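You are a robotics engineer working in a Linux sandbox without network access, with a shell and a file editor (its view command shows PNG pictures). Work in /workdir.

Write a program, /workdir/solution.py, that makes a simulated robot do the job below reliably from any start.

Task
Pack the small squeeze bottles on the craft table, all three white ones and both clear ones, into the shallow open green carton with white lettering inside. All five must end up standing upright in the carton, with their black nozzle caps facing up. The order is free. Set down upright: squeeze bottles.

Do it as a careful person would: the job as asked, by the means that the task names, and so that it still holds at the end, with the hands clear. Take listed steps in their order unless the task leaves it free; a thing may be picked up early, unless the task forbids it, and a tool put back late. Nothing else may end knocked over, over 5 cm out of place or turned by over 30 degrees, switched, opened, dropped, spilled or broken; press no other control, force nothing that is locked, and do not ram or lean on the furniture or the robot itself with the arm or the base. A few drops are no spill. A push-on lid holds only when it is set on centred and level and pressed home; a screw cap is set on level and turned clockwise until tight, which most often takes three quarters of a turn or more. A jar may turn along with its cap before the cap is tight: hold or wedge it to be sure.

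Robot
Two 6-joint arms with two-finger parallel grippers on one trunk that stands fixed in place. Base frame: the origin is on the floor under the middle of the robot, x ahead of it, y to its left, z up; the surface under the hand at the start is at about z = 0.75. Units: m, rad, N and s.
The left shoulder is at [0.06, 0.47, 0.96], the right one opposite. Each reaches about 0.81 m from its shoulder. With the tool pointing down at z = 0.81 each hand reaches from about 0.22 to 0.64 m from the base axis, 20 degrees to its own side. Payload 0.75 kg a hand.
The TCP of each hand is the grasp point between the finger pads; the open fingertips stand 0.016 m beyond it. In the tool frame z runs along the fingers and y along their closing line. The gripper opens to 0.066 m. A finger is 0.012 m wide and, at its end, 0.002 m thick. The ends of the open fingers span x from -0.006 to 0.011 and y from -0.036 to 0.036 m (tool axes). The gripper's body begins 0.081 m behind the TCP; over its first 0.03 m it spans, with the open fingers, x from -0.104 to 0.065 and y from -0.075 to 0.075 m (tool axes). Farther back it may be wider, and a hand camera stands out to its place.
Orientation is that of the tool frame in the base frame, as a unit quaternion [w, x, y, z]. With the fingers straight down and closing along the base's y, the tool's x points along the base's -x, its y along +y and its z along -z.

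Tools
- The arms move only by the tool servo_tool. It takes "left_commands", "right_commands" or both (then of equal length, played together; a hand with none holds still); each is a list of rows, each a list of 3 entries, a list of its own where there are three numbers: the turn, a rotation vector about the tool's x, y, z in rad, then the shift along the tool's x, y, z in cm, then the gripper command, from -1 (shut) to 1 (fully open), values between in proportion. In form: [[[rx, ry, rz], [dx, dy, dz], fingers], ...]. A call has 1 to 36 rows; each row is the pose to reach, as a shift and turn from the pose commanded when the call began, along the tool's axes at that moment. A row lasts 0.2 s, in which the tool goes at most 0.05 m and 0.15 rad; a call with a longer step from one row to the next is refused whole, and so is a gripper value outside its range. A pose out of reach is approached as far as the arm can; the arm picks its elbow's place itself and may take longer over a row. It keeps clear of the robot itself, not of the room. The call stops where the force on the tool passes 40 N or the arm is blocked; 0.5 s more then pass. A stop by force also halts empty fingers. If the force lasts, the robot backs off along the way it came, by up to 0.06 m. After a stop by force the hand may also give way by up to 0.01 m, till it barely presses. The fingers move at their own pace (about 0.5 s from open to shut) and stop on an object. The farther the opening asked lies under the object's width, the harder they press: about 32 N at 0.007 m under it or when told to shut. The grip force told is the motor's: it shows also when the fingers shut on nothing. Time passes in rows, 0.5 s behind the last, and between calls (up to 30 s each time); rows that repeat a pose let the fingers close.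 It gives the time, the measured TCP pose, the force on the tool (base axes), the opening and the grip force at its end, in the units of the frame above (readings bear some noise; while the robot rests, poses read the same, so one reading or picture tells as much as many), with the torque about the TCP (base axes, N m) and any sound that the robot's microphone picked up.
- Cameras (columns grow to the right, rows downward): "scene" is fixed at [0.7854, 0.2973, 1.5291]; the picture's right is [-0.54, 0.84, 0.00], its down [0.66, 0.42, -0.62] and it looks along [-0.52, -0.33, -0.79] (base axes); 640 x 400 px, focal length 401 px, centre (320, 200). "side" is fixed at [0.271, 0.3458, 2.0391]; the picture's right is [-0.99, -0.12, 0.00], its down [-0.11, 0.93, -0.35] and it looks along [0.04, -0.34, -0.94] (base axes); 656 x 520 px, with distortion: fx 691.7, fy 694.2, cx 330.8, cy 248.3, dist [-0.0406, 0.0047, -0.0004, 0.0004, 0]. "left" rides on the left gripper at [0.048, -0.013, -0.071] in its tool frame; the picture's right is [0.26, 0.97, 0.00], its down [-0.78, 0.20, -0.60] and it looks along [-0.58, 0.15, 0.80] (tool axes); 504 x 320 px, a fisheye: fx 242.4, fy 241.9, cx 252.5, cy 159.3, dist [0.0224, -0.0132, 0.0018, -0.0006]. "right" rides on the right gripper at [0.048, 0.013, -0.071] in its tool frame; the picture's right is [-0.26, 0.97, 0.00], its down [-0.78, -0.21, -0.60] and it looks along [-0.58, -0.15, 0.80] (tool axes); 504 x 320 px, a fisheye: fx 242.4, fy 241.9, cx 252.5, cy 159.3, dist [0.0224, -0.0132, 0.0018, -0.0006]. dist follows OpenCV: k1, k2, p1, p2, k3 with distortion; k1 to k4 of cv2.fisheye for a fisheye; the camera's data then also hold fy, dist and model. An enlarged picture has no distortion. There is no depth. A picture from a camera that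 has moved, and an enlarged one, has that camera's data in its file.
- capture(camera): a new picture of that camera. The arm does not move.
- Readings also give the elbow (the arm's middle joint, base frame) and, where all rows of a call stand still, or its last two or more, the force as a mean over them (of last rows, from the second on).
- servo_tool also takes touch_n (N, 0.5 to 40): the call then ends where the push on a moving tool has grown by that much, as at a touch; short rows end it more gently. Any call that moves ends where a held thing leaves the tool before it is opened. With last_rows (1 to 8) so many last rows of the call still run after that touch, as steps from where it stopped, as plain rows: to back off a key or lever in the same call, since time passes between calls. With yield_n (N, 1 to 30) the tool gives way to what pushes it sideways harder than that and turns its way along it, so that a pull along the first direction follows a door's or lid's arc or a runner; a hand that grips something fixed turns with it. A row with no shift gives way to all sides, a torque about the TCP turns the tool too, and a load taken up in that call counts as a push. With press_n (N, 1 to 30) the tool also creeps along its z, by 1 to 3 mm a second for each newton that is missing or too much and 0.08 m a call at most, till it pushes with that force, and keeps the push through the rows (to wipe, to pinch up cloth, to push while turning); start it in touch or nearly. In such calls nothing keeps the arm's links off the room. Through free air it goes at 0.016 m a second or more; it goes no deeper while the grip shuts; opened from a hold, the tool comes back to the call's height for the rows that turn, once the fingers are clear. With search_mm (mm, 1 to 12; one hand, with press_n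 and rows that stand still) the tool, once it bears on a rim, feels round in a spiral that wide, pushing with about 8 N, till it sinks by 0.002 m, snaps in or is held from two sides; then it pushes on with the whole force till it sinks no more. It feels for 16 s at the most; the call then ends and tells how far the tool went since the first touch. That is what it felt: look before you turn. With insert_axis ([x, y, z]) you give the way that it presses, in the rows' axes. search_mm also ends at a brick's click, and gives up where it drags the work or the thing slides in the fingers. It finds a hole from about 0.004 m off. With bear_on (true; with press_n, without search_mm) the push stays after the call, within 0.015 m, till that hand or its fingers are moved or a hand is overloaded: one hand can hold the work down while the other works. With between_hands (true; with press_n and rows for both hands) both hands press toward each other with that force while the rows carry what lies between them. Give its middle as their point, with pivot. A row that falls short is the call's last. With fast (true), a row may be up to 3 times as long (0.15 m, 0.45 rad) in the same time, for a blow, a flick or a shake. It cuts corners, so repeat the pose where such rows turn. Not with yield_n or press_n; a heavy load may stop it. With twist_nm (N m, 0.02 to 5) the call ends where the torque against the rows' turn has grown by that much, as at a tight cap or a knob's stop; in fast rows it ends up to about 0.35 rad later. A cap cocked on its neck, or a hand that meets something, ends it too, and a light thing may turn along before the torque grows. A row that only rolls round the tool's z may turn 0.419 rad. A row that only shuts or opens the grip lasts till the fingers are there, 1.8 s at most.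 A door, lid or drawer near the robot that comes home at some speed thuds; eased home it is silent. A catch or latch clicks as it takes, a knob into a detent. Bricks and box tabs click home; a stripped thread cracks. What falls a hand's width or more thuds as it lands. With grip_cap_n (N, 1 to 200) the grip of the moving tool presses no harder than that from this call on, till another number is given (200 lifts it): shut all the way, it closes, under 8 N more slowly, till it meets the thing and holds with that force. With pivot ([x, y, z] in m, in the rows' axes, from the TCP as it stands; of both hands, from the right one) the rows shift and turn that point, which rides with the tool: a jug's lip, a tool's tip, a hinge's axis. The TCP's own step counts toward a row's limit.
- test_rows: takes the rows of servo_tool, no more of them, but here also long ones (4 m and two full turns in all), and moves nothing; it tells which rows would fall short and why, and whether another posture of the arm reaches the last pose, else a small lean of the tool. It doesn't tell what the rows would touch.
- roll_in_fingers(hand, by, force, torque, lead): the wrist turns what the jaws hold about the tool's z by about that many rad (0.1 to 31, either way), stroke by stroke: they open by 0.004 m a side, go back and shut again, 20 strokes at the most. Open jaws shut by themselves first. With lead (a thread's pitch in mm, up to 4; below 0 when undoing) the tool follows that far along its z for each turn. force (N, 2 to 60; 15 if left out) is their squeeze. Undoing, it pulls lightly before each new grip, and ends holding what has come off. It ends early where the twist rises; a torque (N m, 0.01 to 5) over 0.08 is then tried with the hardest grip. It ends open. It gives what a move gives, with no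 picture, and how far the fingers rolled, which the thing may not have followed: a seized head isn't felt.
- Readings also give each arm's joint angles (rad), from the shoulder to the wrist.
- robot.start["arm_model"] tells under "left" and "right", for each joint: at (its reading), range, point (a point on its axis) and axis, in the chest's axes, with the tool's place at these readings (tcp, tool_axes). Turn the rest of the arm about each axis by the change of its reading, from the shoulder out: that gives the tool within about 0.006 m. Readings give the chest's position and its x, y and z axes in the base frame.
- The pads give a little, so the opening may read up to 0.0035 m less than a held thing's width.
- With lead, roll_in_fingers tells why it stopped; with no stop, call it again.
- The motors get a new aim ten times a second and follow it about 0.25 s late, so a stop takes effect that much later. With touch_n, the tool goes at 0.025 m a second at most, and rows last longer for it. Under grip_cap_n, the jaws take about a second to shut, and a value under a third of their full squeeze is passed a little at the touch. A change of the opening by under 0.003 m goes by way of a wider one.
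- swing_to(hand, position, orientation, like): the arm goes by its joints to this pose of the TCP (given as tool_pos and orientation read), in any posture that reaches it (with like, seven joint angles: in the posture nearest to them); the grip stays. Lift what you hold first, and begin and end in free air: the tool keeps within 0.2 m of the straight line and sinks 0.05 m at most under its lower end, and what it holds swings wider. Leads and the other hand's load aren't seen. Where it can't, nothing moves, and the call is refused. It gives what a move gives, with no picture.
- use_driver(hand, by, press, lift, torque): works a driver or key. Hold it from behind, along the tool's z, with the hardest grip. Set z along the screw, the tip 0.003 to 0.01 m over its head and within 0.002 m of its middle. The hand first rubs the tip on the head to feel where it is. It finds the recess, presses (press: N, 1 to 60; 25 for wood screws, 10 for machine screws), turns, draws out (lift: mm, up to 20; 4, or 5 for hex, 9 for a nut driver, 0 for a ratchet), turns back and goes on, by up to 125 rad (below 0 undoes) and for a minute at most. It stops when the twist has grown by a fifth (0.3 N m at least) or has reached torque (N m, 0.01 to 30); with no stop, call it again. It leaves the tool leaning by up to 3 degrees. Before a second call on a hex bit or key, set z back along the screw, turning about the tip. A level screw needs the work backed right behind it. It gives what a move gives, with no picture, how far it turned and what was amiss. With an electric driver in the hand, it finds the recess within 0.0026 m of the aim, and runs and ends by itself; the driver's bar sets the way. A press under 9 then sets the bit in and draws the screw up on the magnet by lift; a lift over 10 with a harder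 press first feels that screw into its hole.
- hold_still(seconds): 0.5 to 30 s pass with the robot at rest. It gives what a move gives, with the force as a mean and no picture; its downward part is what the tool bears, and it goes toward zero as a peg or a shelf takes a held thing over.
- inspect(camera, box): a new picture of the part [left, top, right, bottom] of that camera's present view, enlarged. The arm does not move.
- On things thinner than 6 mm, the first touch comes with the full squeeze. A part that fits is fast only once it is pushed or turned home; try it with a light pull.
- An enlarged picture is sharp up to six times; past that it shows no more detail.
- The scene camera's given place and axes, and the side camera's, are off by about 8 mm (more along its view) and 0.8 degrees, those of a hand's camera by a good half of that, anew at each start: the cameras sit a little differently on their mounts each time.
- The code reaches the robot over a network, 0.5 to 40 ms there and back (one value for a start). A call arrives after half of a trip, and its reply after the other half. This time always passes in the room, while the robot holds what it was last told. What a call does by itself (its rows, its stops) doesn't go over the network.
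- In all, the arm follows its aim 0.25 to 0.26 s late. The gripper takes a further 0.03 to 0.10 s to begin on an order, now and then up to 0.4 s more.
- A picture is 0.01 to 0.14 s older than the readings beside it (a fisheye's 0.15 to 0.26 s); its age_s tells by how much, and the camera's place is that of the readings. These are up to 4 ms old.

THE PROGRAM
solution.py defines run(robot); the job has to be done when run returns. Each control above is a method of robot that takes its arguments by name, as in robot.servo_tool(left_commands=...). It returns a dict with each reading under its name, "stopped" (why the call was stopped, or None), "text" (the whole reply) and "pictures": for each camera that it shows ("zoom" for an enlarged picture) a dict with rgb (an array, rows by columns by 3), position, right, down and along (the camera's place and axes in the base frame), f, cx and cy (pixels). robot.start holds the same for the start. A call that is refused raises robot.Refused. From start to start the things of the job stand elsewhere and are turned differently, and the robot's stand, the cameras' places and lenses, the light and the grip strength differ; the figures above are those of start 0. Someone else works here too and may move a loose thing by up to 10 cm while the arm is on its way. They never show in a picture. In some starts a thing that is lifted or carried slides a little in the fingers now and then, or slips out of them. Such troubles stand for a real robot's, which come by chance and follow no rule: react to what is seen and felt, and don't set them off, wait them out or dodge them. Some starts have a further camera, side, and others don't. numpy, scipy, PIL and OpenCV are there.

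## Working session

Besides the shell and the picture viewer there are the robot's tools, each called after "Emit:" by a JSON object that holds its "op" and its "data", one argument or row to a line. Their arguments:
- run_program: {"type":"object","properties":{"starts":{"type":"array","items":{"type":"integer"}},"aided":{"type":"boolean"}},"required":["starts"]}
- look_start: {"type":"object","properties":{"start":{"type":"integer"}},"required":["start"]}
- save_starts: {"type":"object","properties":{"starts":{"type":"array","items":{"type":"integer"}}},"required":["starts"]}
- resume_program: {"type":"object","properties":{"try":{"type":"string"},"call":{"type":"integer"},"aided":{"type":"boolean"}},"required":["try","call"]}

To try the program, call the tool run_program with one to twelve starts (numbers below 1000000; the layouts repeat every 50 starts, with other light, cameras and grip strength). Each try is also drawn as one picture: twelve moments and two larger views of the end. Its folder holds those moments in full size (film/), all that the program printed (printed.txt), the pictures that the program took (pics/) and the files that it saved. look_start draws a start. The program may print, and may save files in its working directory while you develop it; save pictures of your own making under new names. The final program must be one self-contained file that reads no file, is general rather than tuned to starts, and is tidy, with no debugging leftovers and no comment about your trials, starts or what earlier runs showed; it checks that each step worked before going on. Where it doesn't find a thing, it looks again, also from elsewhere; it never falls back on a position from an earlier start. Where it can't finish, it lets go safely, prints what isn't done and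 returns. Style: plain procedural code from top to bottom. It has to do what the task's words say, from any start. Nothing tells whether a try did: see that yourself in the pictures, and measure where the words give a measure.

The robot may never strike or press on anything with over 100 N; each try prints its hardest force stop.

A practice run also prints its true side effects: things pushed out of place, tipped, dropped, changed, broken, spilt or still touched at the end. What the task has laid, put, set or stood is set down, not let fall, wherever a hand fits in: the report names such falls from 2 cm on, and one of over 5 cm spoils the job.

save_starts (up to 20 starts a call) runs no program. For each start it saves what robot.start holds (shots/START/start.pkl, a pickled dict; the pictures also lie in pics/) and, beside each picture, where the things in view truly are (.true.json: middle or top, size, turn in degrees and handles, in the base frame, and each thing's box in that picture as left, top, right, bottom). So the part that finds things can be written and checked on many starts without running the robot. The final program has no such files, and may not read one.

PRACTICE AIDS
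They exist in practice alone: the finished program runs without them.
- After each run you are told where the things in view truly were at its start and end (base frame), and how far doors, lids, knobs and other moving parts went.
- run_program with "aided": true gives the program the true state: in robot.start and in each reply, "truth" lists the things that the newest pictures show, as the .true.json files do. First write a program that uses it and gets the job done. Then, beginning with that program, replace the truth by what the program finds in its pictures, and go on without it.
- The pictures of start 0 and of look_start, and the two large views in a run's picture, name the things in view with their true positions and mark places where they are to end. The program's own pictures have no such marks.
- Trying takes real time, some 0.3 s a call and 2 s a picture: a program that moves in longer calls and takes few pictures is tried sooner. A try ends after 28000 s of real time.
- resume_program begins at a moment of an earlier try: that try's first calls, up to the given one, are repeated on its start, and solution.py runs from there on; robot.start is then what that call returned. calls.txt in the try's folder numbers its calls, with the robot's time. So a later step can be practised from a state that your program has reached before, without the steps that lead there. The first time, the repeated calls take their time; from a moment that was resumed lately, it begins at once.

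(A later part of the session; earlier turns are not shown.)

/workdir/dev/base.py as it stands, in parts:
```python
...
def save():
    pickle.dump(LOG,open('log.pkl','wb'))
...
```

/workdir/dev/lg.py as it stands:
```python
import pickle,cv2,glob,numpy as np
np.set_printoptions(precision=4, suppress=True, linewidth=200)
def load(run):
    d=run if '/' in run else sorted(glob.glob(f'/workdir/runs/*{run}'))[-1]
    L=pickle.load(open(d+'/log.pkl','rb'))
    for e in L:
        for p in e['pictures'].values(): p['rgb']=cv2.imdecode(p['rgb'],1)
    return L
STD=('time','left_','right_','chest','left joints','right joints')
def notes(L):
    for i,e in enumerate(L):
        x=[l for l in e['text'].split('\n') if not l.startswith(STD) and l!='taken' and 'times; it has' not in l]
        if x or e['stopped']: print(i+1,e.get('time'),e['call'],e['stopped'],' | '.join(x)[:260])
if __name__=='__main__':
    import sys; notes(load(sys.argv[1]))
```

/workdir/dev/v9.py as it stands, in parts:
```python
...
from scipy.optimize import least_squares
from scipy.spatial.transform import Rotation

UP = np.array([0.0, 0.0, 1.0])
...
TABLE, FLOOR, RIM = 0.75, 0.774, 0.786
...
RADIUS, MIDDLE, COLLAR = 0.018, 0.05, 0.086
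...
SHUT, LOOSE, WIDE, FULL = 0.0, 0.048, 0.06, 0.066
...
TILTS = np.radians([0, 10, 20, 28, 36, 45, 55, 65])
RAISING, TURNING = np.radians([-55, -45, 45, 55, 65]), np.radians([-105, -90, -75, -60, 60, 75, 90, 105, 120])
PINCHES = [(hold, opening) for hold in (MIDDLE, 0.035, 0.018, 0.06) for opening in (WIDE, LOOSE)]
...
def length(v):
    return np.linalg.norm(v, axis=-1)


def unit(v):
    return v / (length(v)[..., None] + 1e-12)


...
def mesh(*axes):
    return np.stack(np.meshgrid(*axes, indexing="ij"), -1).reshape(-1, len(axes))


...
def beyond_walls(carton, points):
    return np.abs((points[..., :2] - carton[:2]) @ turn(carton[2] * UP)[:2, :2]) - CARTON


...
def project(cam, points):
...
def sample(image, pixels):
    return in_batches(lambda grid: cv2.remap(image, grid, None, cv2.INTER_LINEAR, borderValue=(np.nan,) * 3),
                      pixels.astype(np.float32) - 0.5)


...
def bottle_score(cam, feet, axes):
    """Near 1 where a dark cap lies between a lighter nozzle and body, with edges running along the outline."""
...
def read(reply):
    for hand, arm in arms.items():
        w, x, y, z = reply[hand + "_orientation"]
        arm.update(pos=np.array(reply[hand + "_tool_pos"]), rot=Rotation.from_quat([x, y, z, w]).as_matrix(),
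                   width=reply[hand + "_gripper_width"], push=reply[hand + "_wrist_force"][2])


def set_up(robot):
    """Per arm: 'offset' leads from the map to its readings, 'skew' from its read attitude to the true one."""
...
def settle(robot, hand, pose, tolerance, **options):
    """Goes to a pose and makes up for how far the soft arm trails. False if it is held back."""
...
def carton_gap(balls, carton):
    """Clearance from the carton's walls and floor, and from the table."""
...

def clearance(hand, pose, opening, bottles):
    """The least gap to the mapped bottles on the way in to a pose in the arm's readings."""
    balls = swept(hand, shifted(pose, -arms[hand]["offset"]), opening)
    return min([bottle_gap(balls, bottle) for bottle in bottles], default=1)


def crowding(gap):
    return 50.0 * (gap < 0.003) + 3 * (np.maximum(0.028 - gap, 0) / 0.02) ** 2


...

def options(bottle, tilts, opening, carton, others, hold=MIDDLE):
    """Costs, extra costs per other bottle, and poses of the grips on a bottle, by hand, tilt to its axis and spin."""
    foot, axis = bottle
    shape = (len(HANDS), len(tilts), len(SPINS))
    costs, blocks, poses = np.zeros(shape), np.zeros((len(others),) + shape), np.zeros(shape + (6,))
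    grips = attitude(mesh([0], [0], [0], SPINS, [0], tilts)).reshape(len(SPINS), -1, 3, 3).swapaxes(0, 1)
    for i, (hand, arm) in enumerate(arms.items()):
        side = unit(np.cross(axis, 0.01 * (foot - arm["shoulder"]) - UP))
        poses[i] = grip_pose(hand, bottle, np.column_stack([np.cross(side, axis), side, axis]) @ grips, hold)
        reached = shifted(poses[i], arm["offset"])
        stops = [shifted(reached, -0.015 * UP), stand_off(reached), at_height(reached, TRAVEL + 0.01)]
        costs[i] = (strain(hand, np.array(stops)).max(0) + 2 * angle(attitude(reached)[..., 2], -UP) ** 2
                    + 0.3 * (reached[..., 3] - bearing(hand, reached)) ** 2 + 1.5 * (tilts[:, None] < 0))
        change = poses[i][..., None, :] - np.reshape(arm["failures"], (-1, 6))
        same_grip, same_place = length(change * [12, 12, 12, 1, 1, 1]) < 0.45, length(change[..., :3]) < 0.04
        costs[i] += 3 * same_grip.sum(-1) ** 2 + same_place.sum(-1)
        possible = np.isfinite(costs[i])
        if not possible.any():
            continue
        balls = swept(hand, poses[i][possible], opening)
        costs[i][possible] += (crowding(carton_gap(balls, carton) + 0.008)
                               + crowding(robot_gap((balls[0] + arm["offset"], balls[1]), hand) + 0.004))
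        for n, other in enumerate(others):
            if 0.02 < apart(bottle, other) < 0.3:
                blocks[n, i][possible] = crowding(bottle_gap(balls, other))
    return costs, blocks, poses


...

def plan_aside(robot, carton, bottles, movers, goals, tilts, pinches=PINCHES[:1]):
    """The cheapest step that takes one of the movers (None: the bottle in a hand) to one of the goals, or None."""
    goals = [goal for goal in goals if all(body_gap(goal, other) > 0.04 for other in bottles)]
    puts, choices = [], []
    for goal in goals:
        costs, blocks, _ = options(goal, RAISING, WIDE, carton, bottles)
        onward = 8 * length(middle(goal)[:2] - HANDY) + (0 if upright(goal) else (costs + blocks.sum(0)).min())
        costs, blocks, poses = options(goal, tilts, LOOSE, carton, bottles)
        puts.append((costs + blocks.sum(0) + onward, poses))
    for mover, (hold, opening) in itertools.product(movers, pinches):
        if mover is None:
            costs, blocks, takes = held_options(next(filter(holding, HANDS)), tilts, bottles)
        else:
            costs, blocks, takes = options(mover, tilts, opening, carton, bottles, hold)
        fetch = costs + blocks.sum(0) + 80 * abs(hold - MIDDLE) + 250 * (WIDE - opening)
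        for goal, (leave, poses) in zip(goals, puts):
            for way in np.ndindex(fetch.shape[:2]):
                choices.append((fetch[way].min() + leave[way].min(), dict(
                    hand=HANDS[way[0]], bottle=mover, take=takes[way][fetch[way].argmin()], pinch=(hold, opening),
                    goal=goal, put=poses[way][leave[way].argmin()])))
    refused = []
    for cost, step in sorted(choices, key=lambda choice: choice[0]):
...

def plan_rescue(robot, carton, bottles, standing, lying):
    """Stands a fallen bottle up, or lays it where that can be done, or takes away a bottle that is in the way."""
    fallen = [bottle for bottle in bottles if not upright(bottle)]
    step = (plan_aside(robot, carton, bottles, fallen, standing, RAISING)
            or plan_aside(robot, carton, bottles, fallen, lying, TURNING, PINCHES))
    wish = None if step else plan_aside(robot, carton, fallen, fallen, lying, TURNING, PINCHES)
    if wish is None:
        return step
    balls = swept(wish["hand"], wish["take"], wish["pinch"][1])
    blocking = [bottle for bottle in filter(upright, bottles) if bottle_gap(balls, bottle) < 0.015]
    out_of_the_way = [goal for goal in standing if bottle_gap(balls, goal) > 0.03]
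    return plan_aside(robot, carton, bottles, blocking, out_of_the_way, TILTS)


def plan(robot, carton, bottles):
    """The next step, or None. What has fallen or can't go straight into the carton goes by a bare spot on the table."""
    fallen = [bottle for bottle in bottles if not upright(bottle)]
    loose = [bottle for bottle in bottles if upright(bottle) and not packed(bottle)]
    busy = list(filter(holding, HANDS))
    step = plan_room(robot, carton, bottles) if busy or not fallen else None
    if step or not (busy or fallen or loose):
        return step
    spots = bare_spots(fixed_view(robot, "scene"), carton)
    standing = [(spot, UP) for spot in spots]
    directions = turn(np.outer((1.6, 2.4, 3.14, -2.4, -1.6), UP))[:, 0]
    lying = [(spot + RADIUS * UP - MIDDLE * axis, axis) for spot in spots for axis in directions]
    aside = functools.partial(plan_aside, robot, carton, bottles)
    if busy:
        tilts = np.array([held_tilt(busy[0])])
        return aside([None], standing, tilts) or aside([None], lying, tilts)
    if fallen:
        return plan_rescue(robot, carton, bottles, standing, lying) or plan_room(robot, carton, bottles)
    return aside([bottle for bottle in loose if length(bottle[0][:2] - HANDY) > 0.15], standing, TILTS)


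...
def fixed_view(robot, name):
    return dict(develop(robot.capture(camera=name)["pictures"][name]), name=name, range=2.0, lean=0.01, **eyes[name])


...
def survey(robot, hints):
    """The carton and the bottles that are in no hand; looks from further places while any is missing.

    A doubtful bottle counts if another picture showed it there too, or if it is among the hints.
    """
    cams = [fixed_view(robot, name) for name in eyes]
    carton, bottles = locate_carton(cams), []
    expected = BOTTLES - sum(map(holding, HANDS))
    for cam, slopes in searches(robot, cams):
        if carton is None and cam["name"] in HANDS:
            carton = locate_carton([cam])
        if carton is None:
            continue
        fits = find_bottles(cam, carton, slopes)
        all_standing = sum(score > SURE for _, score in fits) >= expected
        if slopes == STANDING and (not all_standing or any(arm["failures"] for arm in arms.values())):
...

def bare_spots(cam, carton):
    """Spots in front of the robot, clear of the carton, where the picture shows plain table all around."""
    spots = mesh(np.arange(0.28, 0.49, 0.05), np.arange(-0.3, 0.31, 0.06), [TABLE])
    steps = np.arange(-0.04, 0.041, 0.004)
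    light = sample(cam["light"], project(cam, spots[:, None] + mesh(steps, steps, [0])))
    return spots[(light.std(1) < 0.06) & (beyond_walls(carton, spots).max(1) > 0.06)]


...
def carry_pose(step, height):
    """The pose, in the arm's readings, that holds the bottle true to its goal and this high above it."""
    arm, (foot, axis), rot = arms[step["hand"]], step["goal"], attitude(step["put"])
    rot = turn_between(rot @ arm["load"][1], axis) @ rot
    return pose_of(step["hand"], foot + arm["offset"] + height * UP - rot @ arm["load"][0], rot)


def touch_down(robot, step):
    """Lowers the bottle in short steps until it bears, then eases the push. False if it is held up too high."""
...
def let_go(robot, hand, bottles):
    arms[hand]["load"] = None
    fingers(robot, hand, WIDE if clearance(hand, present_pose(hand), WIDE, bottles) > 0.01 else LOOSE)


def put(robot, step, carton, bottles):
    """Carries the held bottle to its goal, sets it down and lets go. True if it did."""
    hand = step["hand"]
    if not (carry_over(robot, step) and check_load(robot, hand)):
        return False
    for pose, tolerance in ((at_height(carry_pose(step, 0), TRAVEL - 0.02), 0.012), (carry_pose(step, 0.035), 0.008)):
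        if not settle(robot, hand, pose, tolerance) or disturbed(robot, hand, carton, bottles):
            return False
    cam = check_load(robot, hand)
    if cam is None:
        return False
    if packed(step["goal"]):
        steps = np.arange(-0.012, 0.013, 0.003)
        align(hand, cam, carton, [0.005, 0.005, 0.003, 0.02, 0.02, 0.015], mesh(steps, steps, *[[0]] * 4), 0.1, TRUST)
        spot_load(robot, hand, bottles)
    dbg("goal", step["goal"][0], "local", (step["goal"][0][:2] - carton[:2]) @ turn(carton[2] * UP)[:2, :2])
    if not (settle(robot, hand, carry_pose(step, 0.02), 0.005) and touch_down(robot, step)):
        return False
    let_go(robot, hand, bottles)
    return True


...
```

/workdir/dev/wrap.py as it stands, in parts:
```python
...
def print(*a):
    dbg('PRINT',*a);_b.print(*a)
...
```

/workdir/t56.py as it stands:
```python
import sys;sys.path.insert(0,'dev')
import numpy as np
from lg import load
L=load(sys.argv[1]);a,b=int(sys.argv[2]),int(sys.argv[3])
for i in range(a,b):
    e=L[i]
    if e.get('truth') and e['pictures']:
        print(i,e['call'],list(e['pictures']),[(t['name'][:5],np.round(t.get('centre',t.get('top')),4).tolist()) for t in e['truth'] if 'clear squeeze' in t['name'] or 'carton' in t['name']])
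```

View /workdir/runs/031_start620/film.png

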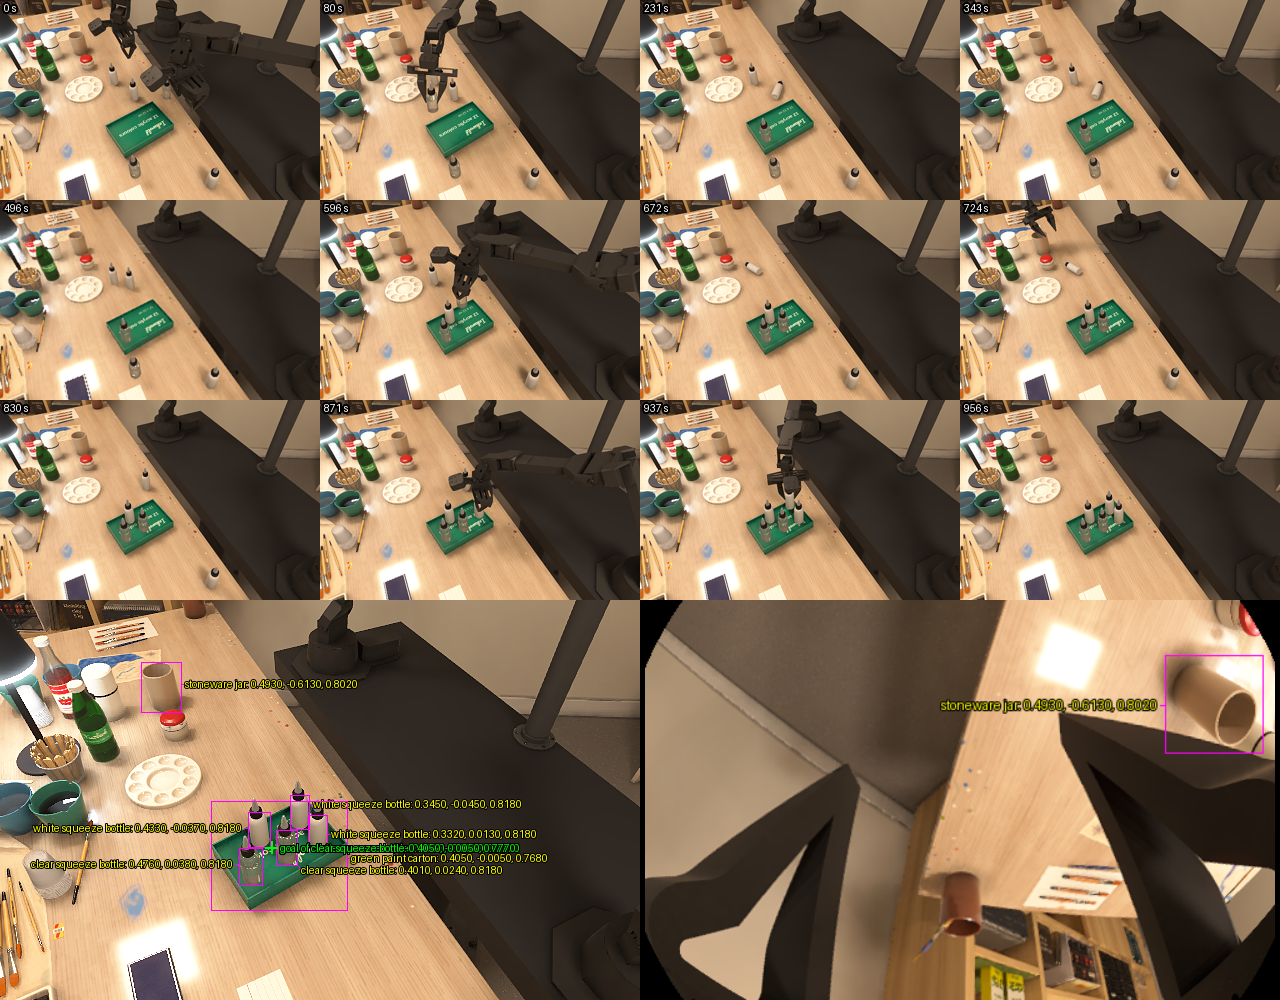

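```bash
cd /workdir && sed -n 8,72p runs/031_start620/dbg.txt | grep -v " bottle scene" | cut -c1-190; python t56.py 031_start620 40 70
```

```text
  14.6 #8 move left [0.2899 0.4702 1.0601 0.     0.     0.    ] err [-5.   1.3 -0.8] F [-11.7, 1.1, -7.9] w 0.0659 
  17.9 #9 move left [ 0.3217  0.1123  0.985  -0.9393  0.      0.4   ] err [-0.7  5.2  2.7] F [-7.3, 13.0, -3.0] w 0.0659 
  18.9 #10 move left [ 0.3217  0.1123  0.9482 -0.9393  0.      0.4   ] err [ 2.5 -0.6  9.1] F [1.9, -2.4, 6.4] w 0.0659 
  19.9 #12 align left [ 11.7 -13.9   2.9] [0.2 1.6 0.6] 0.7765054 offset [ 11.7 -13.9   2.9]
  21.1 #13 move left [ 0.3217  0.1123  1.     -0.9277 -0.0204  0.3813] err [  0.2   1.7 -14.7] F [1.1, 0.2, -9.5] w 0.0659 
  24.4 #14 move left [0.2899 0.4702 1.0601 0.     0.     0.    ] err [-1.2  0.1 -6.6] F [-0.6, -1.8, -8.8] w 0.0659 
  27.1 #15 move left [0.1743 0.6697 1.0601 1.05   0.     0.    ] err [-0.7 -3.3 -5.2] F [-5.0, -9.6, -8.4] w 0.0659 
  29.9 #16 move right [ 0.2899 -0.4698  1.0601  0.      0.      0.    ] err [-3.6 -0.9 -1.5] F [-10.0, -1.9, -6.4] w 0.0661 
  33.4 #17 move right [ 0.3244 -0.0863  0.985   0.9669  0.      0.4   ] err [-0.  -5.5  1.9] F [-7.8, -11.8, -3.7] w 0.0661 
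  34.4 #18 move right [ 0.3244 -0.0863  0.9482  0.9669  0.      0.4   ] err [2.3 0.7 8.4] F [1.6, 2.4, 6.7] w 0.0661 
  35.4 #20 align right [23.   1.6 -6.3] [-1.4 -1.3 -1.6] 0.6166143 offset [23.   1.6 -6.3]
  36.6 #21 move right [ 0.3244 -0.0863  1.      0.9395 -0.0333  0.3923] err [  0.6  -1.1 -14.9] F [0.6, -1.4, -8.1] w 0.0661 
  40.1 #22 move right [ 0.2899 -0.4698  1.0601  0.      0.      0.    ] err [ 0.2  1.6 -6.1] F [-0.2, 1.2, -8.5] w 0.0661 
  42.8 #23 move right [ 0.1743 -0.6693  1.0601 -1.05    0.      0.    ] err [ 0.2  4.1 -5.5] F [-3.6, 9.2, -7.3] w 0.0661 
  42.8 #23 plan 4.019 right [ 0.2205 -0.0971  0.808   2.4671  0.      0.6283] [ 0.468  -0.0056  0.8322  1.1104  0.      0.6283]
  48.5 #25 move right [ 0.2899 -0.4698  1.0601  0.      0.      0.    ] err [-3.7 -1.1 -1.1] F [-10.1, -0.8, -7.1] w 0.0602 
  55.6 #26 move right [ 0.3135 -0.1514  0.985   2.4671  0.      0.6283] err [-0.5 -1.7  3.1] F [-14.5, -9.7, -3.8] w 0.0602 
  56.5 #27 move right [ 0.3135 -0.1514  0.925   2.4671  0.      0.6283] err [2.2 0.3 7.5] F [3.4, 1.2, 5.9] w 0.0602 
  56.5 #28 watch scene 0.458 0.9225 0.8964 
  58.6 #30 look 0.05 tcp [ 0.3154 -0.1511  0.9308] [-4. 13. 17.][-1.2 -5.6 -0.3] 0.78 [ 5. -1. -5.][-0.2  2.5 -0.1] 0.12
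  59.8 #31 move right [ 0.2993 -0.1496  0.925   2.4671  0.      0.6283] err [ 0.4 -0.4 -6.6] F [14.3, 9.2, -1.6] w 0.0602 
  61.2 #32 move right [ 0.2705 -0.1265  0.8815  2.4671  0.      0.6283] err [3.1 1.1 7.4] F [4.3, 1.9, 5.8] w 0.0602 
  61.9 #33 move right [ 0.2679 -0.128   0.8675  2.4671  0.      0.6283] err [3.4 1.8 7.2] F [4.0, 1.8, 5.9] w 0.0602 
  62.9 #35 look 0.016 tcp [ 0.2711 -0.1263  0.8743] [ 4. -2.  2.][ 0.3  0.  -0. ] 0.76 [ 4. -3.  2.][ 0.2  0.2 -0. ] 0.77 [ 4. -3.  2.][ 0.3  0.1 -0. ] 0.77
  64.3 #36 move right [ 0.254  -0.1162  0.8377  2.4671  0.      0.6283] err [4.4 0.9 7. ] F [3.4, 1.9, 5.4] w 0.0602 
  65.3 #38 look 0.01 tcp [ 0.2577 -0.1147  0.8442] [ 0. -0. -0.][-0.2  0.3 -0. ] 0.78 [ 0. -0. -0.][-0.2  0.4 -0. ] 0.78 [ 0. -0. -0.][-0.2  0.3 -0. ] 0.78
  66.7 #39 move right [ 0.2375 -0.1032  0.8094  2.4671  0.      0.6283] err [4.3 1.5 6.7] F [3.2, 2.7, 5.3] w 0.0602 
  67.7 #41 look 0.01 tcp [ 0.2414 -0.1016  0.8152] [ 1. -1.  0.][-0.6  0.7 -0. ] 0.85 [ 0. -1.  0.][-0.6  0.7 -0. ] 0.86 [ 1. -1.  0.][-0.6  0.7 -0. ] 0.85
  69.9 #42 move right [ 0.2375 -0.1032  0.8094  2.4671 -0.      0.6283] err [3.9 1.9 5.7] F [-1.4, -3.0, 5.3] w 0.0333 
  72.8 #43 move right [ 0.2375 -0.1032  0.995   2.4671 -0.      0.6283] err [  1.3  -2.  -12.5] F [0.0, -1.3, -10.7] w 0.0333 
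  73.8 #45 held [ 0.7 -1.2 -0.6] local [ 6.6 -0.5  4.1] axis [1.1 2.7] 0.9107 w 0.0333
  77.5 #46 move right [ 0.4907 -0.0034  0.985   1.1102 -0.0206  0.6426] err [-0.2 -2.4  0.5] F [-16.3, -16.5, -5.5] w 0.0333 
  78.6 #48 held [-0.2 -0.1  0.1] local [ 6.6 -0.5  4. ] axis [-0.1 -0.1] 0.9007 w 0.0333
  79.7 #49 move right [ 0.4909 -0.0011  0.9643  1.1103 -0.0184  0.6362] err [ 1.7 -1.5  6.1] F [3.3, 3.0, 6.2] w 0.0333 
  79.7 #50 watch scene 0.515 0.9322 0.9071 
  82.6 #51 move right [ 0.4908 -0.0033  0.8548  1.1103 -0.0184  0.6362] err [1.2 3.3 6.4] F [2.9, 4.6, 4.6] w 0.0333 
  82.6 #52 watch scene 0.6414 0.826 0.8029 
  84.8 #54 held [ 0.3  0.1 -0.1] local [ 6.7 -0.4  4. ] axis [-0.1  0. ] 0.8793 w 0.0333
  84.8 #54 align right [-2.4  5.1  2.4] [-0.8 -0.6 -0.1] 0.13948865 offset [20.6  6.7 -3.8]
  84.8 #55 spot scene [ -0.5 -23.7   2.2] 0.8836
  84.8 #55 goal [ 0.467  -0.0077  0.774 ] local [ 0.069 -0.033]
  86.3 #56 move right [ 0.4879 -0.0192  0.8412  1.1103 -0.0199  0.6398] err [-0.8  4.8 -2.7] F [13.3, 13.0, 0.7] w 0.0331 
  87.0 #57 move right [ 0.4895 -0.021   0.8493  1.1103 -0.0199  0.6398] err [ -2.4   4.3 -10.4] F [10.1, 10.4, -5.2] w 0.0331 
  87.7 #58 move right [ 0.4912 -0.0205  0.857   1.1103 -0.0199  0.6398] err [ -4.6  -0.2 -18.6] F [-2.3, -0.1, -7.4] w 0.0331 
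  88.7 #59 move right [ 0.4912 -0.0205  0.851   1.1103 -0.0199  0.6398] err [ -3.4  -0.5 -11.6] F [3.8, 4.0, -2.7] w 0.0331 
  88.7 #59 down -1 h 12.78
  89.6 #60 move right [ 0.4912 -0.0205  0.845   1.1103 -0.0199  0.6398] err [-1.5  1.2 -3.6] F [2.6, 2.1, 0.7] w 0.0331 
  89.6 #60 down -2 h 14.78
  90.5 #61 move right [ 0.4912 -0.0205  0.839   1.1103 -0.0199  0.6398] err [-0.2  2.2  3.2] F [5.2, 4.4, 2.9] w 0.0331 
  90.5 #61 down -0.8 h 15.58
  91.5 #62 move right [ 0.4912 -0.0205  0.833   1.1103 -0.0199  0.6398] err [-0.1  2.4  7.1] F [3.5, 2.5, 4.9] w 0.0331 
  91.5 #62 down 2.1 h 13.48
  92.4 #63 move right [ 0.4912 -0.0205  0.827   1.1103 -0.0199  0.6398] err [ 0.9  3.1 11.9] F [-1.6, -1.2, 8.2] w 0.0331 
  92.4 #63 down 1.2 h 12.28
  93.4 #64 move right [ 0.4912 -0.0205  0.821   1.1103 -0.0199  0.6398] err [ 2.2  4.3 17.3] F [-8.4, -7.3, 12.1] w 0.0331 
  93.4 #64 down 0.6 h 11.68
  94.3 #65 move right [ 0.4912 -0.0205  0.815   1.1103 -0.0199  0.6398] err [ 3.5  5.3 22.8] F [-11.4, -8.5, 15.5] w 0.0331 
  94.3 #65 down 0.5 h 11.18
  94.3 #65 PUT FAILED
  96.2 #66 move right [ 0.4912 -0.0205  1.      1.1103 -0.0199  0.6398] err [ -0.7  -0.8 -25. ] F [-1.5, -0.4, -10.8] w 0.0331 
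 100.6 #67 move right [ 0.2899 -0.4698  1.0601  0.      0.      0.    ] err [ 2.6  0.  -2.8] F [8.0, 2.0, 0.9] w 0.0331 
 103.3 #68 move right [ 0.1743 -0.6693  1.0601 -1.05    0.      0.    ] err [-1.   4.1 -5.9] F [-3.5, 9.5, -7.6] w 0.0331 
40 capture ['right'] [('green', [0.41, 0.007, 0.768]), ('clear', [0.492, 0.168, 0.794]), ('clear', [0.238, -0.108, 0.794])]
44 capture ['right'] [('green', [0.41, 0.007, 0.768]), ('clear', [0.492, 0.168, 0.794]), ('clear', [0.24, -0.111, 0.96])]
47 capture ['right'] [('green', [0.41, 0.007, 0.768]), ('clear', [0.492, 0.168, 0.794]), ('clear', [0.488, -0.005, 0.965])]
49 capture ['scene'] [('green', [0.41, 0.007, 0.768]), ('clear', [0.492, 0.168, 0.794]), ('clear', [0.49, -0.001, 0.95])]
51 capture ['scene'] [('green', [0.41, 0.007, 0.768]), ('clear', [0.492, 0.168, 0.794]), ('clear', [0.486, 0.002, 0.841])]
53 capture ['right'] [('green', [0.41, 0.007, 0.768]), ('clear', [0.492, 0.168, 0.794]), ('clear', [0.486, 0.002, 0.84])]
54 capture ['scene'] [('green', [0.41, 0.007, 0.768]), ('clear', [0.492, 0.168, 0.794]), ('clear', [0.486, 0.002, 0.84])]
68 capture ['scene'] [('green', [0.404, -0.005, 0.768]), ('clear', [0.492, 0.168, 0.794]), ('clear', [0.16, -0.655, 1.048])]
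69 capture ['side'] [('green', [0.404, -0.005, 0.768]), ('clear', [0.492, 0.168, 0.794]), ('clear', [0.16, -0.656, 1.048])]
```

```bash
cd /workdir && cat > t69.py <<'E'
import glob,os,pickle,numpy as np,collections
n=0;C=collections.defaultdict(list)
for d in sorted(glob.glob('runs/0*_start*')):
    if int(d[5:8])<10 or not os.path.exists(d+'/log.pkl'): continue
    L=pickle.load(open(d+'/log.pkl','rb'))
    if not L[0].get('truth'): continue
    n+=1;P=collections.defaultdict(list);multi=set()
    for i,e in enumerate(L):
        if not e.get('truth') or not e['pictures']: continue
        names=[t['name'] for t in e['truth']]
        for t in e['truth']:
            if names.count(t['name'])>1: multi.add(t['name'])
            if 'centre' in t: P[t['name']].append((i,t['centre'],t.get('size')))
    for name,v in P.items():
        if name in multi or 'squeeze' in name or 'cap' in name or 'stick' in name or 'cup' in name: continue
        c=np.array([x[1] for x in v]);m=np.linalg.norm(c-c[0],axis=1)
        if 0.004<m.max(): print(d[5:],name,'%.0f mm'%(1e3*m.max()),'first at',v[int(np.argmax(m>0.004))][0])
        if d.endswith('620') and c[0][0]<0.8 and abs(c[0][1])<0.8: C[name]=(v[0][1],v[0][2])
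print(n);[print(k,v) for k,v in C.items()]
E
python t69.py
```

```text
010_start152 work card 5 mm first at 169
010_start153 spare palette 17 mm first at 55
012_start202 green paint carton 6 mm first at 136
012_start209 green paint carton 4 mm first at 123
012_start211 green paint carton 9 mm first at 88
017_start562 spare palette 4 mm first at 215
017_start566 green paint carton 4 mm first at 112
031_start620 green paint carton 13 mm first at 68
031_start620 spare palette 12 mm first at 406
031_start620 stoneware jar 64 mm first at 412
77
green paint carton ([0.41, 0.007, 0.768], [0.218, 0.147, 0.036])
spare palette ([0.555, -0.315, 0.756], [0.17, 0.17, 0.012])
dial ([0.5, -0.47, 0.798], None)
work card ([0.53, 0.27, 0.75], [0.125, 0.075, 0.0])
kitchen timer ([0.5, -0.47, 0.767], [0.062, 0.062, 0.034])
stoneware jar ([0.505, -0.62, 0.802], [0.078, 0.078, 0.105])
rubber stamp ([0.64, 0.25, 0.786], [0.054, 0.028, 0.072])
blue ink pad ([0.682, 0.145, 0.756], [0.1, 0.07, 0.012])
hair dryer cord ([0.604, 0.39, 0.769], None)
mop brush ([0.758, -0.162, 0.755], [0.205, 0.01, 0.01])
mug lid ([0.633, -0.626, 0.88], [0.071, 0.071, 0.01])
green soda bottle ([0.673, -0.464, 0.849], [0.064, 0.064, 0.198])
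hair dryer plug ([0.525, 0.5, 0.802], [0.036, 0.04, 0.043])
dryer switch ([0.733, 0.386, 0.804], None)
dryer fan ([0.705, 0.485, 0.795], None)
white travel mug ([0.633, -0.626, 0.813], [0.07, 0.068, 0.125])
cranberry soda bottle ([0.723, -0.673, 0.856], [0.061, 0.061, 0.212])
```

```bash
cd /workdir && cp dev/v9.py dev/v10.py && python - <<'E'
s=open('dev/v10.py').read()
def rep(a,b,n=1):
    global s
    assert s.count(a)==n,(a,s.count(a));s=s.replace(a,b)
rep('from scipy.spatial.transform import Rotation\n','from scipy.spatial import KDTree\nfrom scipy.spatial.transform import Rotation\n')
rep('''def clearance(hand, pose, opening, bottles):''','''def intrusion(balls, clutter):
    """Cost of taking the gripper's body low over other things on the table, whose heights aren't known."""
    centres, radii = balls
    centres, radii = centres[:, radii > 0.015], radii[radii > 0.015]
    over = clutter.query(centres[..., :2], distance_upper_bound=0.06)[0] < radii + 0.012
    return 100 * (over * np.maximum(TABLE + 0.2 - centres[..., 2] + radii, 0)).max(1)


def clearance(hand, pose, opening, bottles):''')
rep('def options(bottle, tilts, opening, carton, others, hold=MIDDLE):','def options(bottle, tilts, opening, carton, others, clutter=None, hold=MIDDLE):')
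rep('''        costs[i][possible] += (crowding(carton_gap(balls, carton) + 0.008)
''','''        costs[i][possible] += (crowding(carton_gap(balls, carton) + 0.008) + (intrusion(balls, clutter) if clutter else 0)
''')
rep('def plan_aside(robot, carton, bottles, movers, goals, tilts, pinches=PINCHES[:1]):','def plan_aside(robot, carton, clutter, bottles, movers, goals, tilts, pinches=PINCHES[:1]):')
rep('options(goal, RAISING, WIDE, carton, bottles)','options(goal, RAISING, WIDE, carton, bottles, clutter)')
rep('options(goal, tilts, LOOSE, carton, bottles)','options(goal, tilts, LOOSE, carton, bottles, clutter)')
rep('options(mover, tilts, opening, carton, bottles, hold)','options(mover, tilts, opening, carton, bottles, clutter, hold)')
rep('def plan_rescue(robot, carton, bottles, standing, lying):','def plan_rescue(aside, bottles, standing, lying):')
rep('''    step = (plan_aside(robot, carton, bottles, fallen, standing, RAISING)
            or plan_aside(robot, carton, bottles, fallen, lying, TURNING, PINCHES))
    wish = None if step else plan_aside(robot, carton, fallen, fallen, lying, TURNING, PINCHES)
''','''    step = aside(bottles, fallen, standing, RAISING) or aside(bottles, fallen, lying, TURNING, PINCHES)
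    wish = None if step else aside(fallen, fallen, lying, TURNING, PINCHES)
''')
rep('return plan_aside(robot, carton, bottles, blocking, out_of_the_way, TILTS)','return aside(bottles, blocking, out_of_the_way, TILTS)')
rep('''    spots = bare_spots(fixed_view(robot, "scene"), carton)
''','''    cams = [fixed_view(robot, name) for name in eyes]
    spots = bare_spots(cams[0], carton)
''')
rep('''    aside = functools.partial(plan_aside, robot, carton, bottles)
''','''    aside = functools.partial(plan_aside, robot, carton, find_clutter(cams, carton, bottles))
''')
rep('return aside([None], standing, tilts) or aside([None], lying, tilts)','return aside(bottles, [None], standing, tilts) or aside(bottles, [None], lying, tilts)')
rep('plan_rescue(robot, carton, bottles, standing, lying) or','plan_rescue(aside, bottles, standing, lying) or')
rep('return aside([bottle for bottle in loose if','return aside(bottles, [bottle for bottle in loose if')
rep('''def bare_spots(cam, carton):
    """Spots in front of the robot, clear of the carton, where the picture shows plain table all around."""
    spots = mesh(np.arange(0.28, 0.49, 0.05), np.arange(-0.3, 0.31, 0.06), [TABLE])
    steps = np.arange(-0.04, 0.041, 0.004)
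    light = sample(cam["light"], project(cam, spots[:, None] + mesh(steps, steps, [0])))
    return spots[(light.std(1) < 0.06) & (beyond_walls(carton, spots).max(1) > 0.06)]
''','''def plain(cam, spots, reach):
    """Whether the picture shows an even surface this far around each of these spots on the table."""
    steps = np.arange(-reach, reach + 0.001, 0.004)
    return sample(cam["light"], project(cam, spots[:, None] + mesh(steps, steps, [0]))).std(1) < 0.06


def bare_spots(cam, carton):
    """Spots in front of the robot, clear of the carton, that have bare table all around."""
    spots = mesh(np.arange(0.28, 0.49, 0.05), np.arange(-0.3, 0.31, 0.06), [TABLE])
    return spots[plain(cam, spots, 0.04) & (beyond_walls(carton, spots).max(1) > 0.06)]


def find_clutter(cams, carton, bottles):
    """A search tree of the spots where no camera shows bare table, the carton or a bottle."""
    spots = mesh(np.arange(0.25, 0.9, 0.015), np.arange(-0.8, 0.8, 0.015), [TABLE])
    known = np.reshape([foot + z * axis for foot, axis in bottles for z in np.linspace(0, 0.12, 5)], (-1, 3))
    other = beyond_walls(carton, spots).max(1) > 0.06
    for cam in cams:
        sight_gaps = length(np.cross(unit(spots - cam["position"])[:, None], known - cam["position"]))
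        other &= ~plain(cam, spots, 0.012) & (sight_gaps > 0.045).all(1)
    return KDTree(spots[other, :2])
''')
rep('''    if not (settle(robot, hand, carry_pose(step, 0.02), 0.005) and touch_down(robot, step)):
        return False
    let_go(robot, hand, bottles)
    return True
''','''    if not (settle(robot, hand, carry_pose(step, 0.035), 0.008) and settle(robot, hand, carry_pose(step, 0.02), 0.005)
            and touch_down(robot, step)):
        return False
    let_go(robot, hand, bottles)
    return True
''')
open('dev/v10.py','w').write(s)
E
cat > t70.py <<'E'
import sys,pickle,types,time;sys.path.insert(0,'dev')
import numpy as np,cv2
from PIL import Image
from lg import load
V=types.ModuleType('v');exec(open('dev/v10.py').read(),V.__dict__)
V.dbg=lambda *a:None
V.align_arms=lambda *a:None;V.lookouts=lambda r:iter(())
V.zoomed_score=lambda r,cam,b:V.bottle_score(cam,b[0][None],b[1][None])[0]
ims=[]
for a in sys.argv[1:]:
    run,k=a.split(':');L=load(run)
    i=[i for i in range(1,int(k)) if 'scene' in L[i]['pictures'] and 'side' in L[i+1]['pictures']][-1]
    class R:
        start=L[0]
        def capture(camera): return L[i+(camera=='side')]
    V.set_up(R);c,B=V.survey(R,[]);cams=[V.fixed_view(R,n) for n in V.eyes]
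    g=V.mesh(np.arange(0.9,0.15,-0.002),np.arange(0.8,-0.8,-0.002),[0.75])
    im=np.nan_to_num(V.sample(cams[0]['colour'],V.project(cams[0],g.reshape(-1,800,3)))).astype(np.uint8).copy()
    for cs,col,r in ((cams[:1],(0,0,255),1),(cams,(255,0,0),2)):
        for p in V.find_clutter(cs,c,B).data: cv2.circle(im,(int((0.8-p[1])/0.002),int((0.9-p[0])/0.002)),r,col,-1)
    ims.append(im)
Image.fromarray(np.vstack([np.hstack(ims[j:j+2]) for j in range(0,len(ims),2)])).save('m.png')
E
python t70.py 031_start620:400 031_start626:200 031_start628:200 031_start633:200 031_start631:200 031_start623:200
```

```text
(no output)
```

View /workdir/m.png

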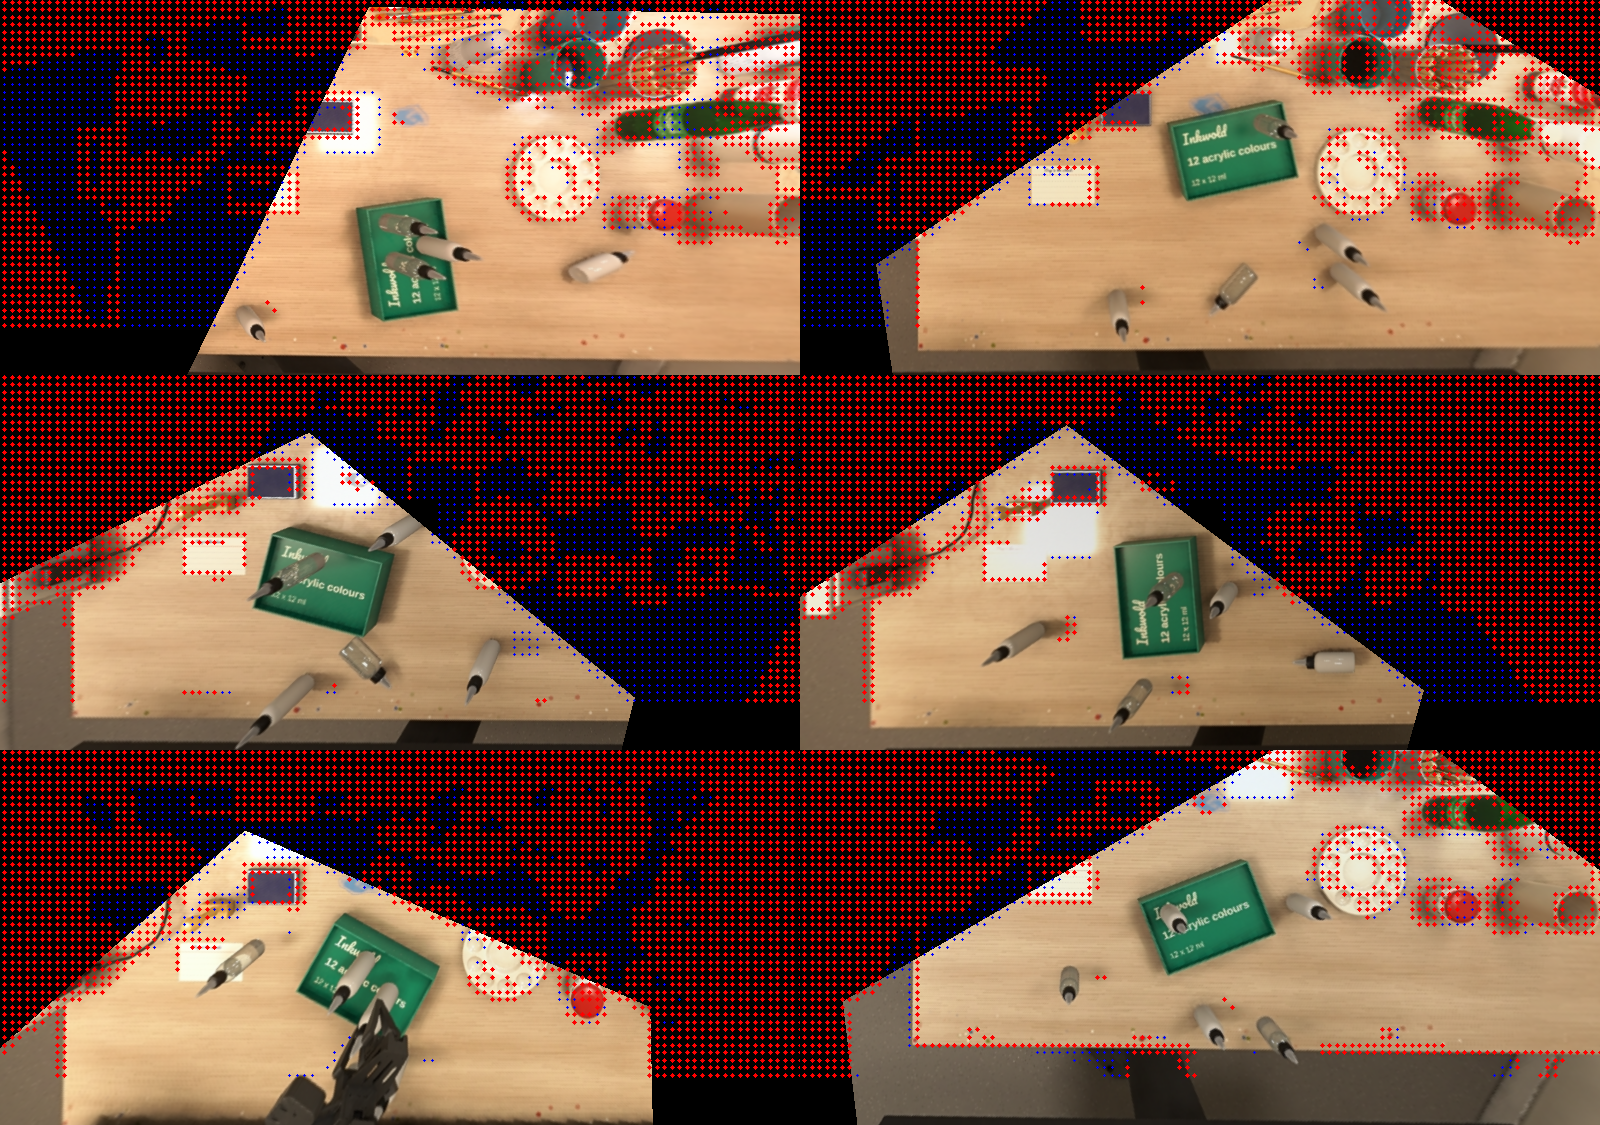

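```bash
cd /workdir; ls dev | head -80; wc -l dev/v9.py dev/v10.py; diff dev/v9.py dev/v10.py
```

```text
base.py
drop.py
drop2.py
final.py
final_v7.py
geo.py
ih.py
lg.py
mkset.py
mont.py
noside.py
pic.py
replay.py
res_516.py
res_559.py
see.py
shove.py
sumry.py
v1.py
v10.py
v2.py
v3.py
v4.py
v5.py
v6.py
v6a.py
v7.py
v8.py
v9.py
vis.py
wrap.py
  1260 dev/v9.py
  1285 dev/v10.py
  2545 total
12a13
> from scipy.spatial import KDTree
666a668,675
> def intrusion(balls, clutter):
>     """Cost of taking the gripper's body low over other things on the table, whose heights aren't known."""
>     centres, radii = balls
>     centres, radii = centres[:, radii > 0.015], radii[radii > 0.015]
>     over = clutter.query(centres[..., :2], distance_upper_bound=0.06)[0] < radii + 0.012
>     return 100 * (over * np.maximum(TABLE + 0.2 - centres[..., 2] + radii, 0)).max(1)
> 
> 
684c693
< def options(bottle, tilts, opening, carton, others, hold=MIDDLE):
---
> def options(bottle, tilts, opening, carton, others, clutter=None, hold=MIDDLE):
704c713
<         costs[i][possible] += (crowding(carton_gap(balls, carton) + 0.008)
---
>         costs[i][possible] += (crowding(carton_gap(balls, carton) + 0.008) + (intrusion(balls, clutter) if clutter else 0)
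815c824
< def plan_aside(robot, carton, bottles, movers, goals, tilts, pinches=PINCHES[:1]):
---
> def plan_aside(robot, carton, clutter, bottles, movers, goals, tilts, pinches=PINCHES[:1]):
820c829
<         costs, blocks, _ = options(goal, RAISING, WIDE, carton, bottles)
---
>         costs, blocks, _ = options(goal, RAISING, WIDE, carton, bottles, clutter)
822c831
<         costs, blocks, poses = options(goal, tilts, LOOSE, carton, bottles)
---
>         costs, blocks, poses = options(goal, tilts, LOOSE, carton, bottles, clutter)
828c837
<             costs, blocks, takes = options(mover, tilts, opening, carton, bottles, hold)
---
>             costs, blocks, takes = options(mover, tilts, opening, carton, bottles, clutter, hold)
848c857
< def plan_rescue(robot, carton, bottles, standing, lying):
---
> def plan_rescue(aside, bottles, standing, lying):
851,853c860,861
<     step = (plan_aside(robot, carton, bottles, fallen, standing, RAISING)
<             or plan_aside(robot, carton, bottles, fallen, lying, TURNING, PINCHES))
<     wish = None if step else plan_aside(robot, carton, fallen, fallen, lying, TURNING, PINCHES)
---
>     step = aside(bottles, fallen, standing, RAISING) or aside(bottles, fallen, lying, TURNING, PINCHES)
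>     wish = None if step else aside(fallen, fallen, lying, TURNING, PINCHES)
859c867
<     return plan_aside(robot, carton, bottles, blocking, out_of_the_way, TILTS)
---
>     return aside(bottles, blocking, out_of_the_way, TILTS)
870c878,879
<     spots = bare_spots(fixed_view(robot, "scene"), carton)
---
>     cams = [fixed_view(robot, name) for name in eyes]
>     spots = bare_spots(cams[0], carton)
874c883
<     aside = functools.partial(plan_aside, robot, carton, bottles)
---
>     aside = functools.partial(plan_aside, robot, carton, find_clutter(cams, carton, bottles))
877c886
<         return aside([None], standing, tilts) or aside([None], lying, tilts)
---
>         return aside(bottles, [None], standing, tilts) or aside(bottles, [None], lying, tilts)
879,880c888,889
<         return plan_rescue(robot, carton, bottles, standing, lying) or plan_room(robot, carton, bottles)
<     return aside([bottle for bottle in loose if length(bottle[0][:2] - HANDY) > 0.15], standing, TILTS)
---
>         return plan_rescue(aside, bottles, standing, lying) or plan_room(robot, carton, bottles)
>     return aside(bottles, [bottle for bottle in loose if length(bottle[0][:2] - HANDY) > 0.15], standing, TILTS)
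1012a1022,1027
> def plain(cam, spots, reach):
>     """Whether the picture shows an even surface this far around each of these spots on the table."""
>     steps = np.arange(-reach, reach + 0.001, 0.004)
>     return sample(cam["light"], project(cam, spots[:, None] + mesh(steps, steps, [0]))).std(1) < 0.06
> 
> 
1014c1029
<     """Spots in front of the robot, clear of the carton, where the picture shows plain table all around."""
---
>     """Spots in front of the robot, clear of the carton, that have bare table all around."""
1016,1018c1031,1042
<     steps = np.arange(-0.04, 0.041, 0.004)
<     light = sample(cam["light"], project(cam, spots[:, None] + mesh(steps, steps, [0])))
<     return spots[(light.std(1) < 0.06) & (beyond_walls(carton, spots).max(1) > 0.06)]
---
>     return spots[plain(cam, spots, 0.04) & (beyond_walls(carton, spots).max(1) > 0.06)]
> 
> 
> def find_clutter(cams, carton, bottles):
>     """A search tree of the spots where no camera shows bare table, the carton or a bottle."""
>     spots = mesh(np.arange(0.25, 0.9, 0.015), np.arange(-0.8, 0.8, 0.015), [TABLE])
>     known = np.reshape([foot + z * axis for foot, axis in bottles for z in np.linspace(0, 0.12, 5)], (-1, 3))
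>     other = beyond_walls(carton, spots).max(1) > 0.06
>     for cam in cams:
>         sight_gaps = length(np.cross(unit(spots - cam["position"])[:, None], known - cam["position"]))
>         other &= ~plain(cam, spots, 0.012) & (sight_gaps > 0.045).all(1)
>     return KDTree(spots[other, :2])
1214c1238,1239
<     if not (settle(robot, hand, carry_pose(step, 0.02), 0.005) and touch_down(robot, step)):
---
>     if not (settle(robot, hand, carry_pose(step, 0.035), 0.008) and settle(robot, hand, carry_pose(step, 0.02), 0.005)
>             and touch_down(robot, step)):
```

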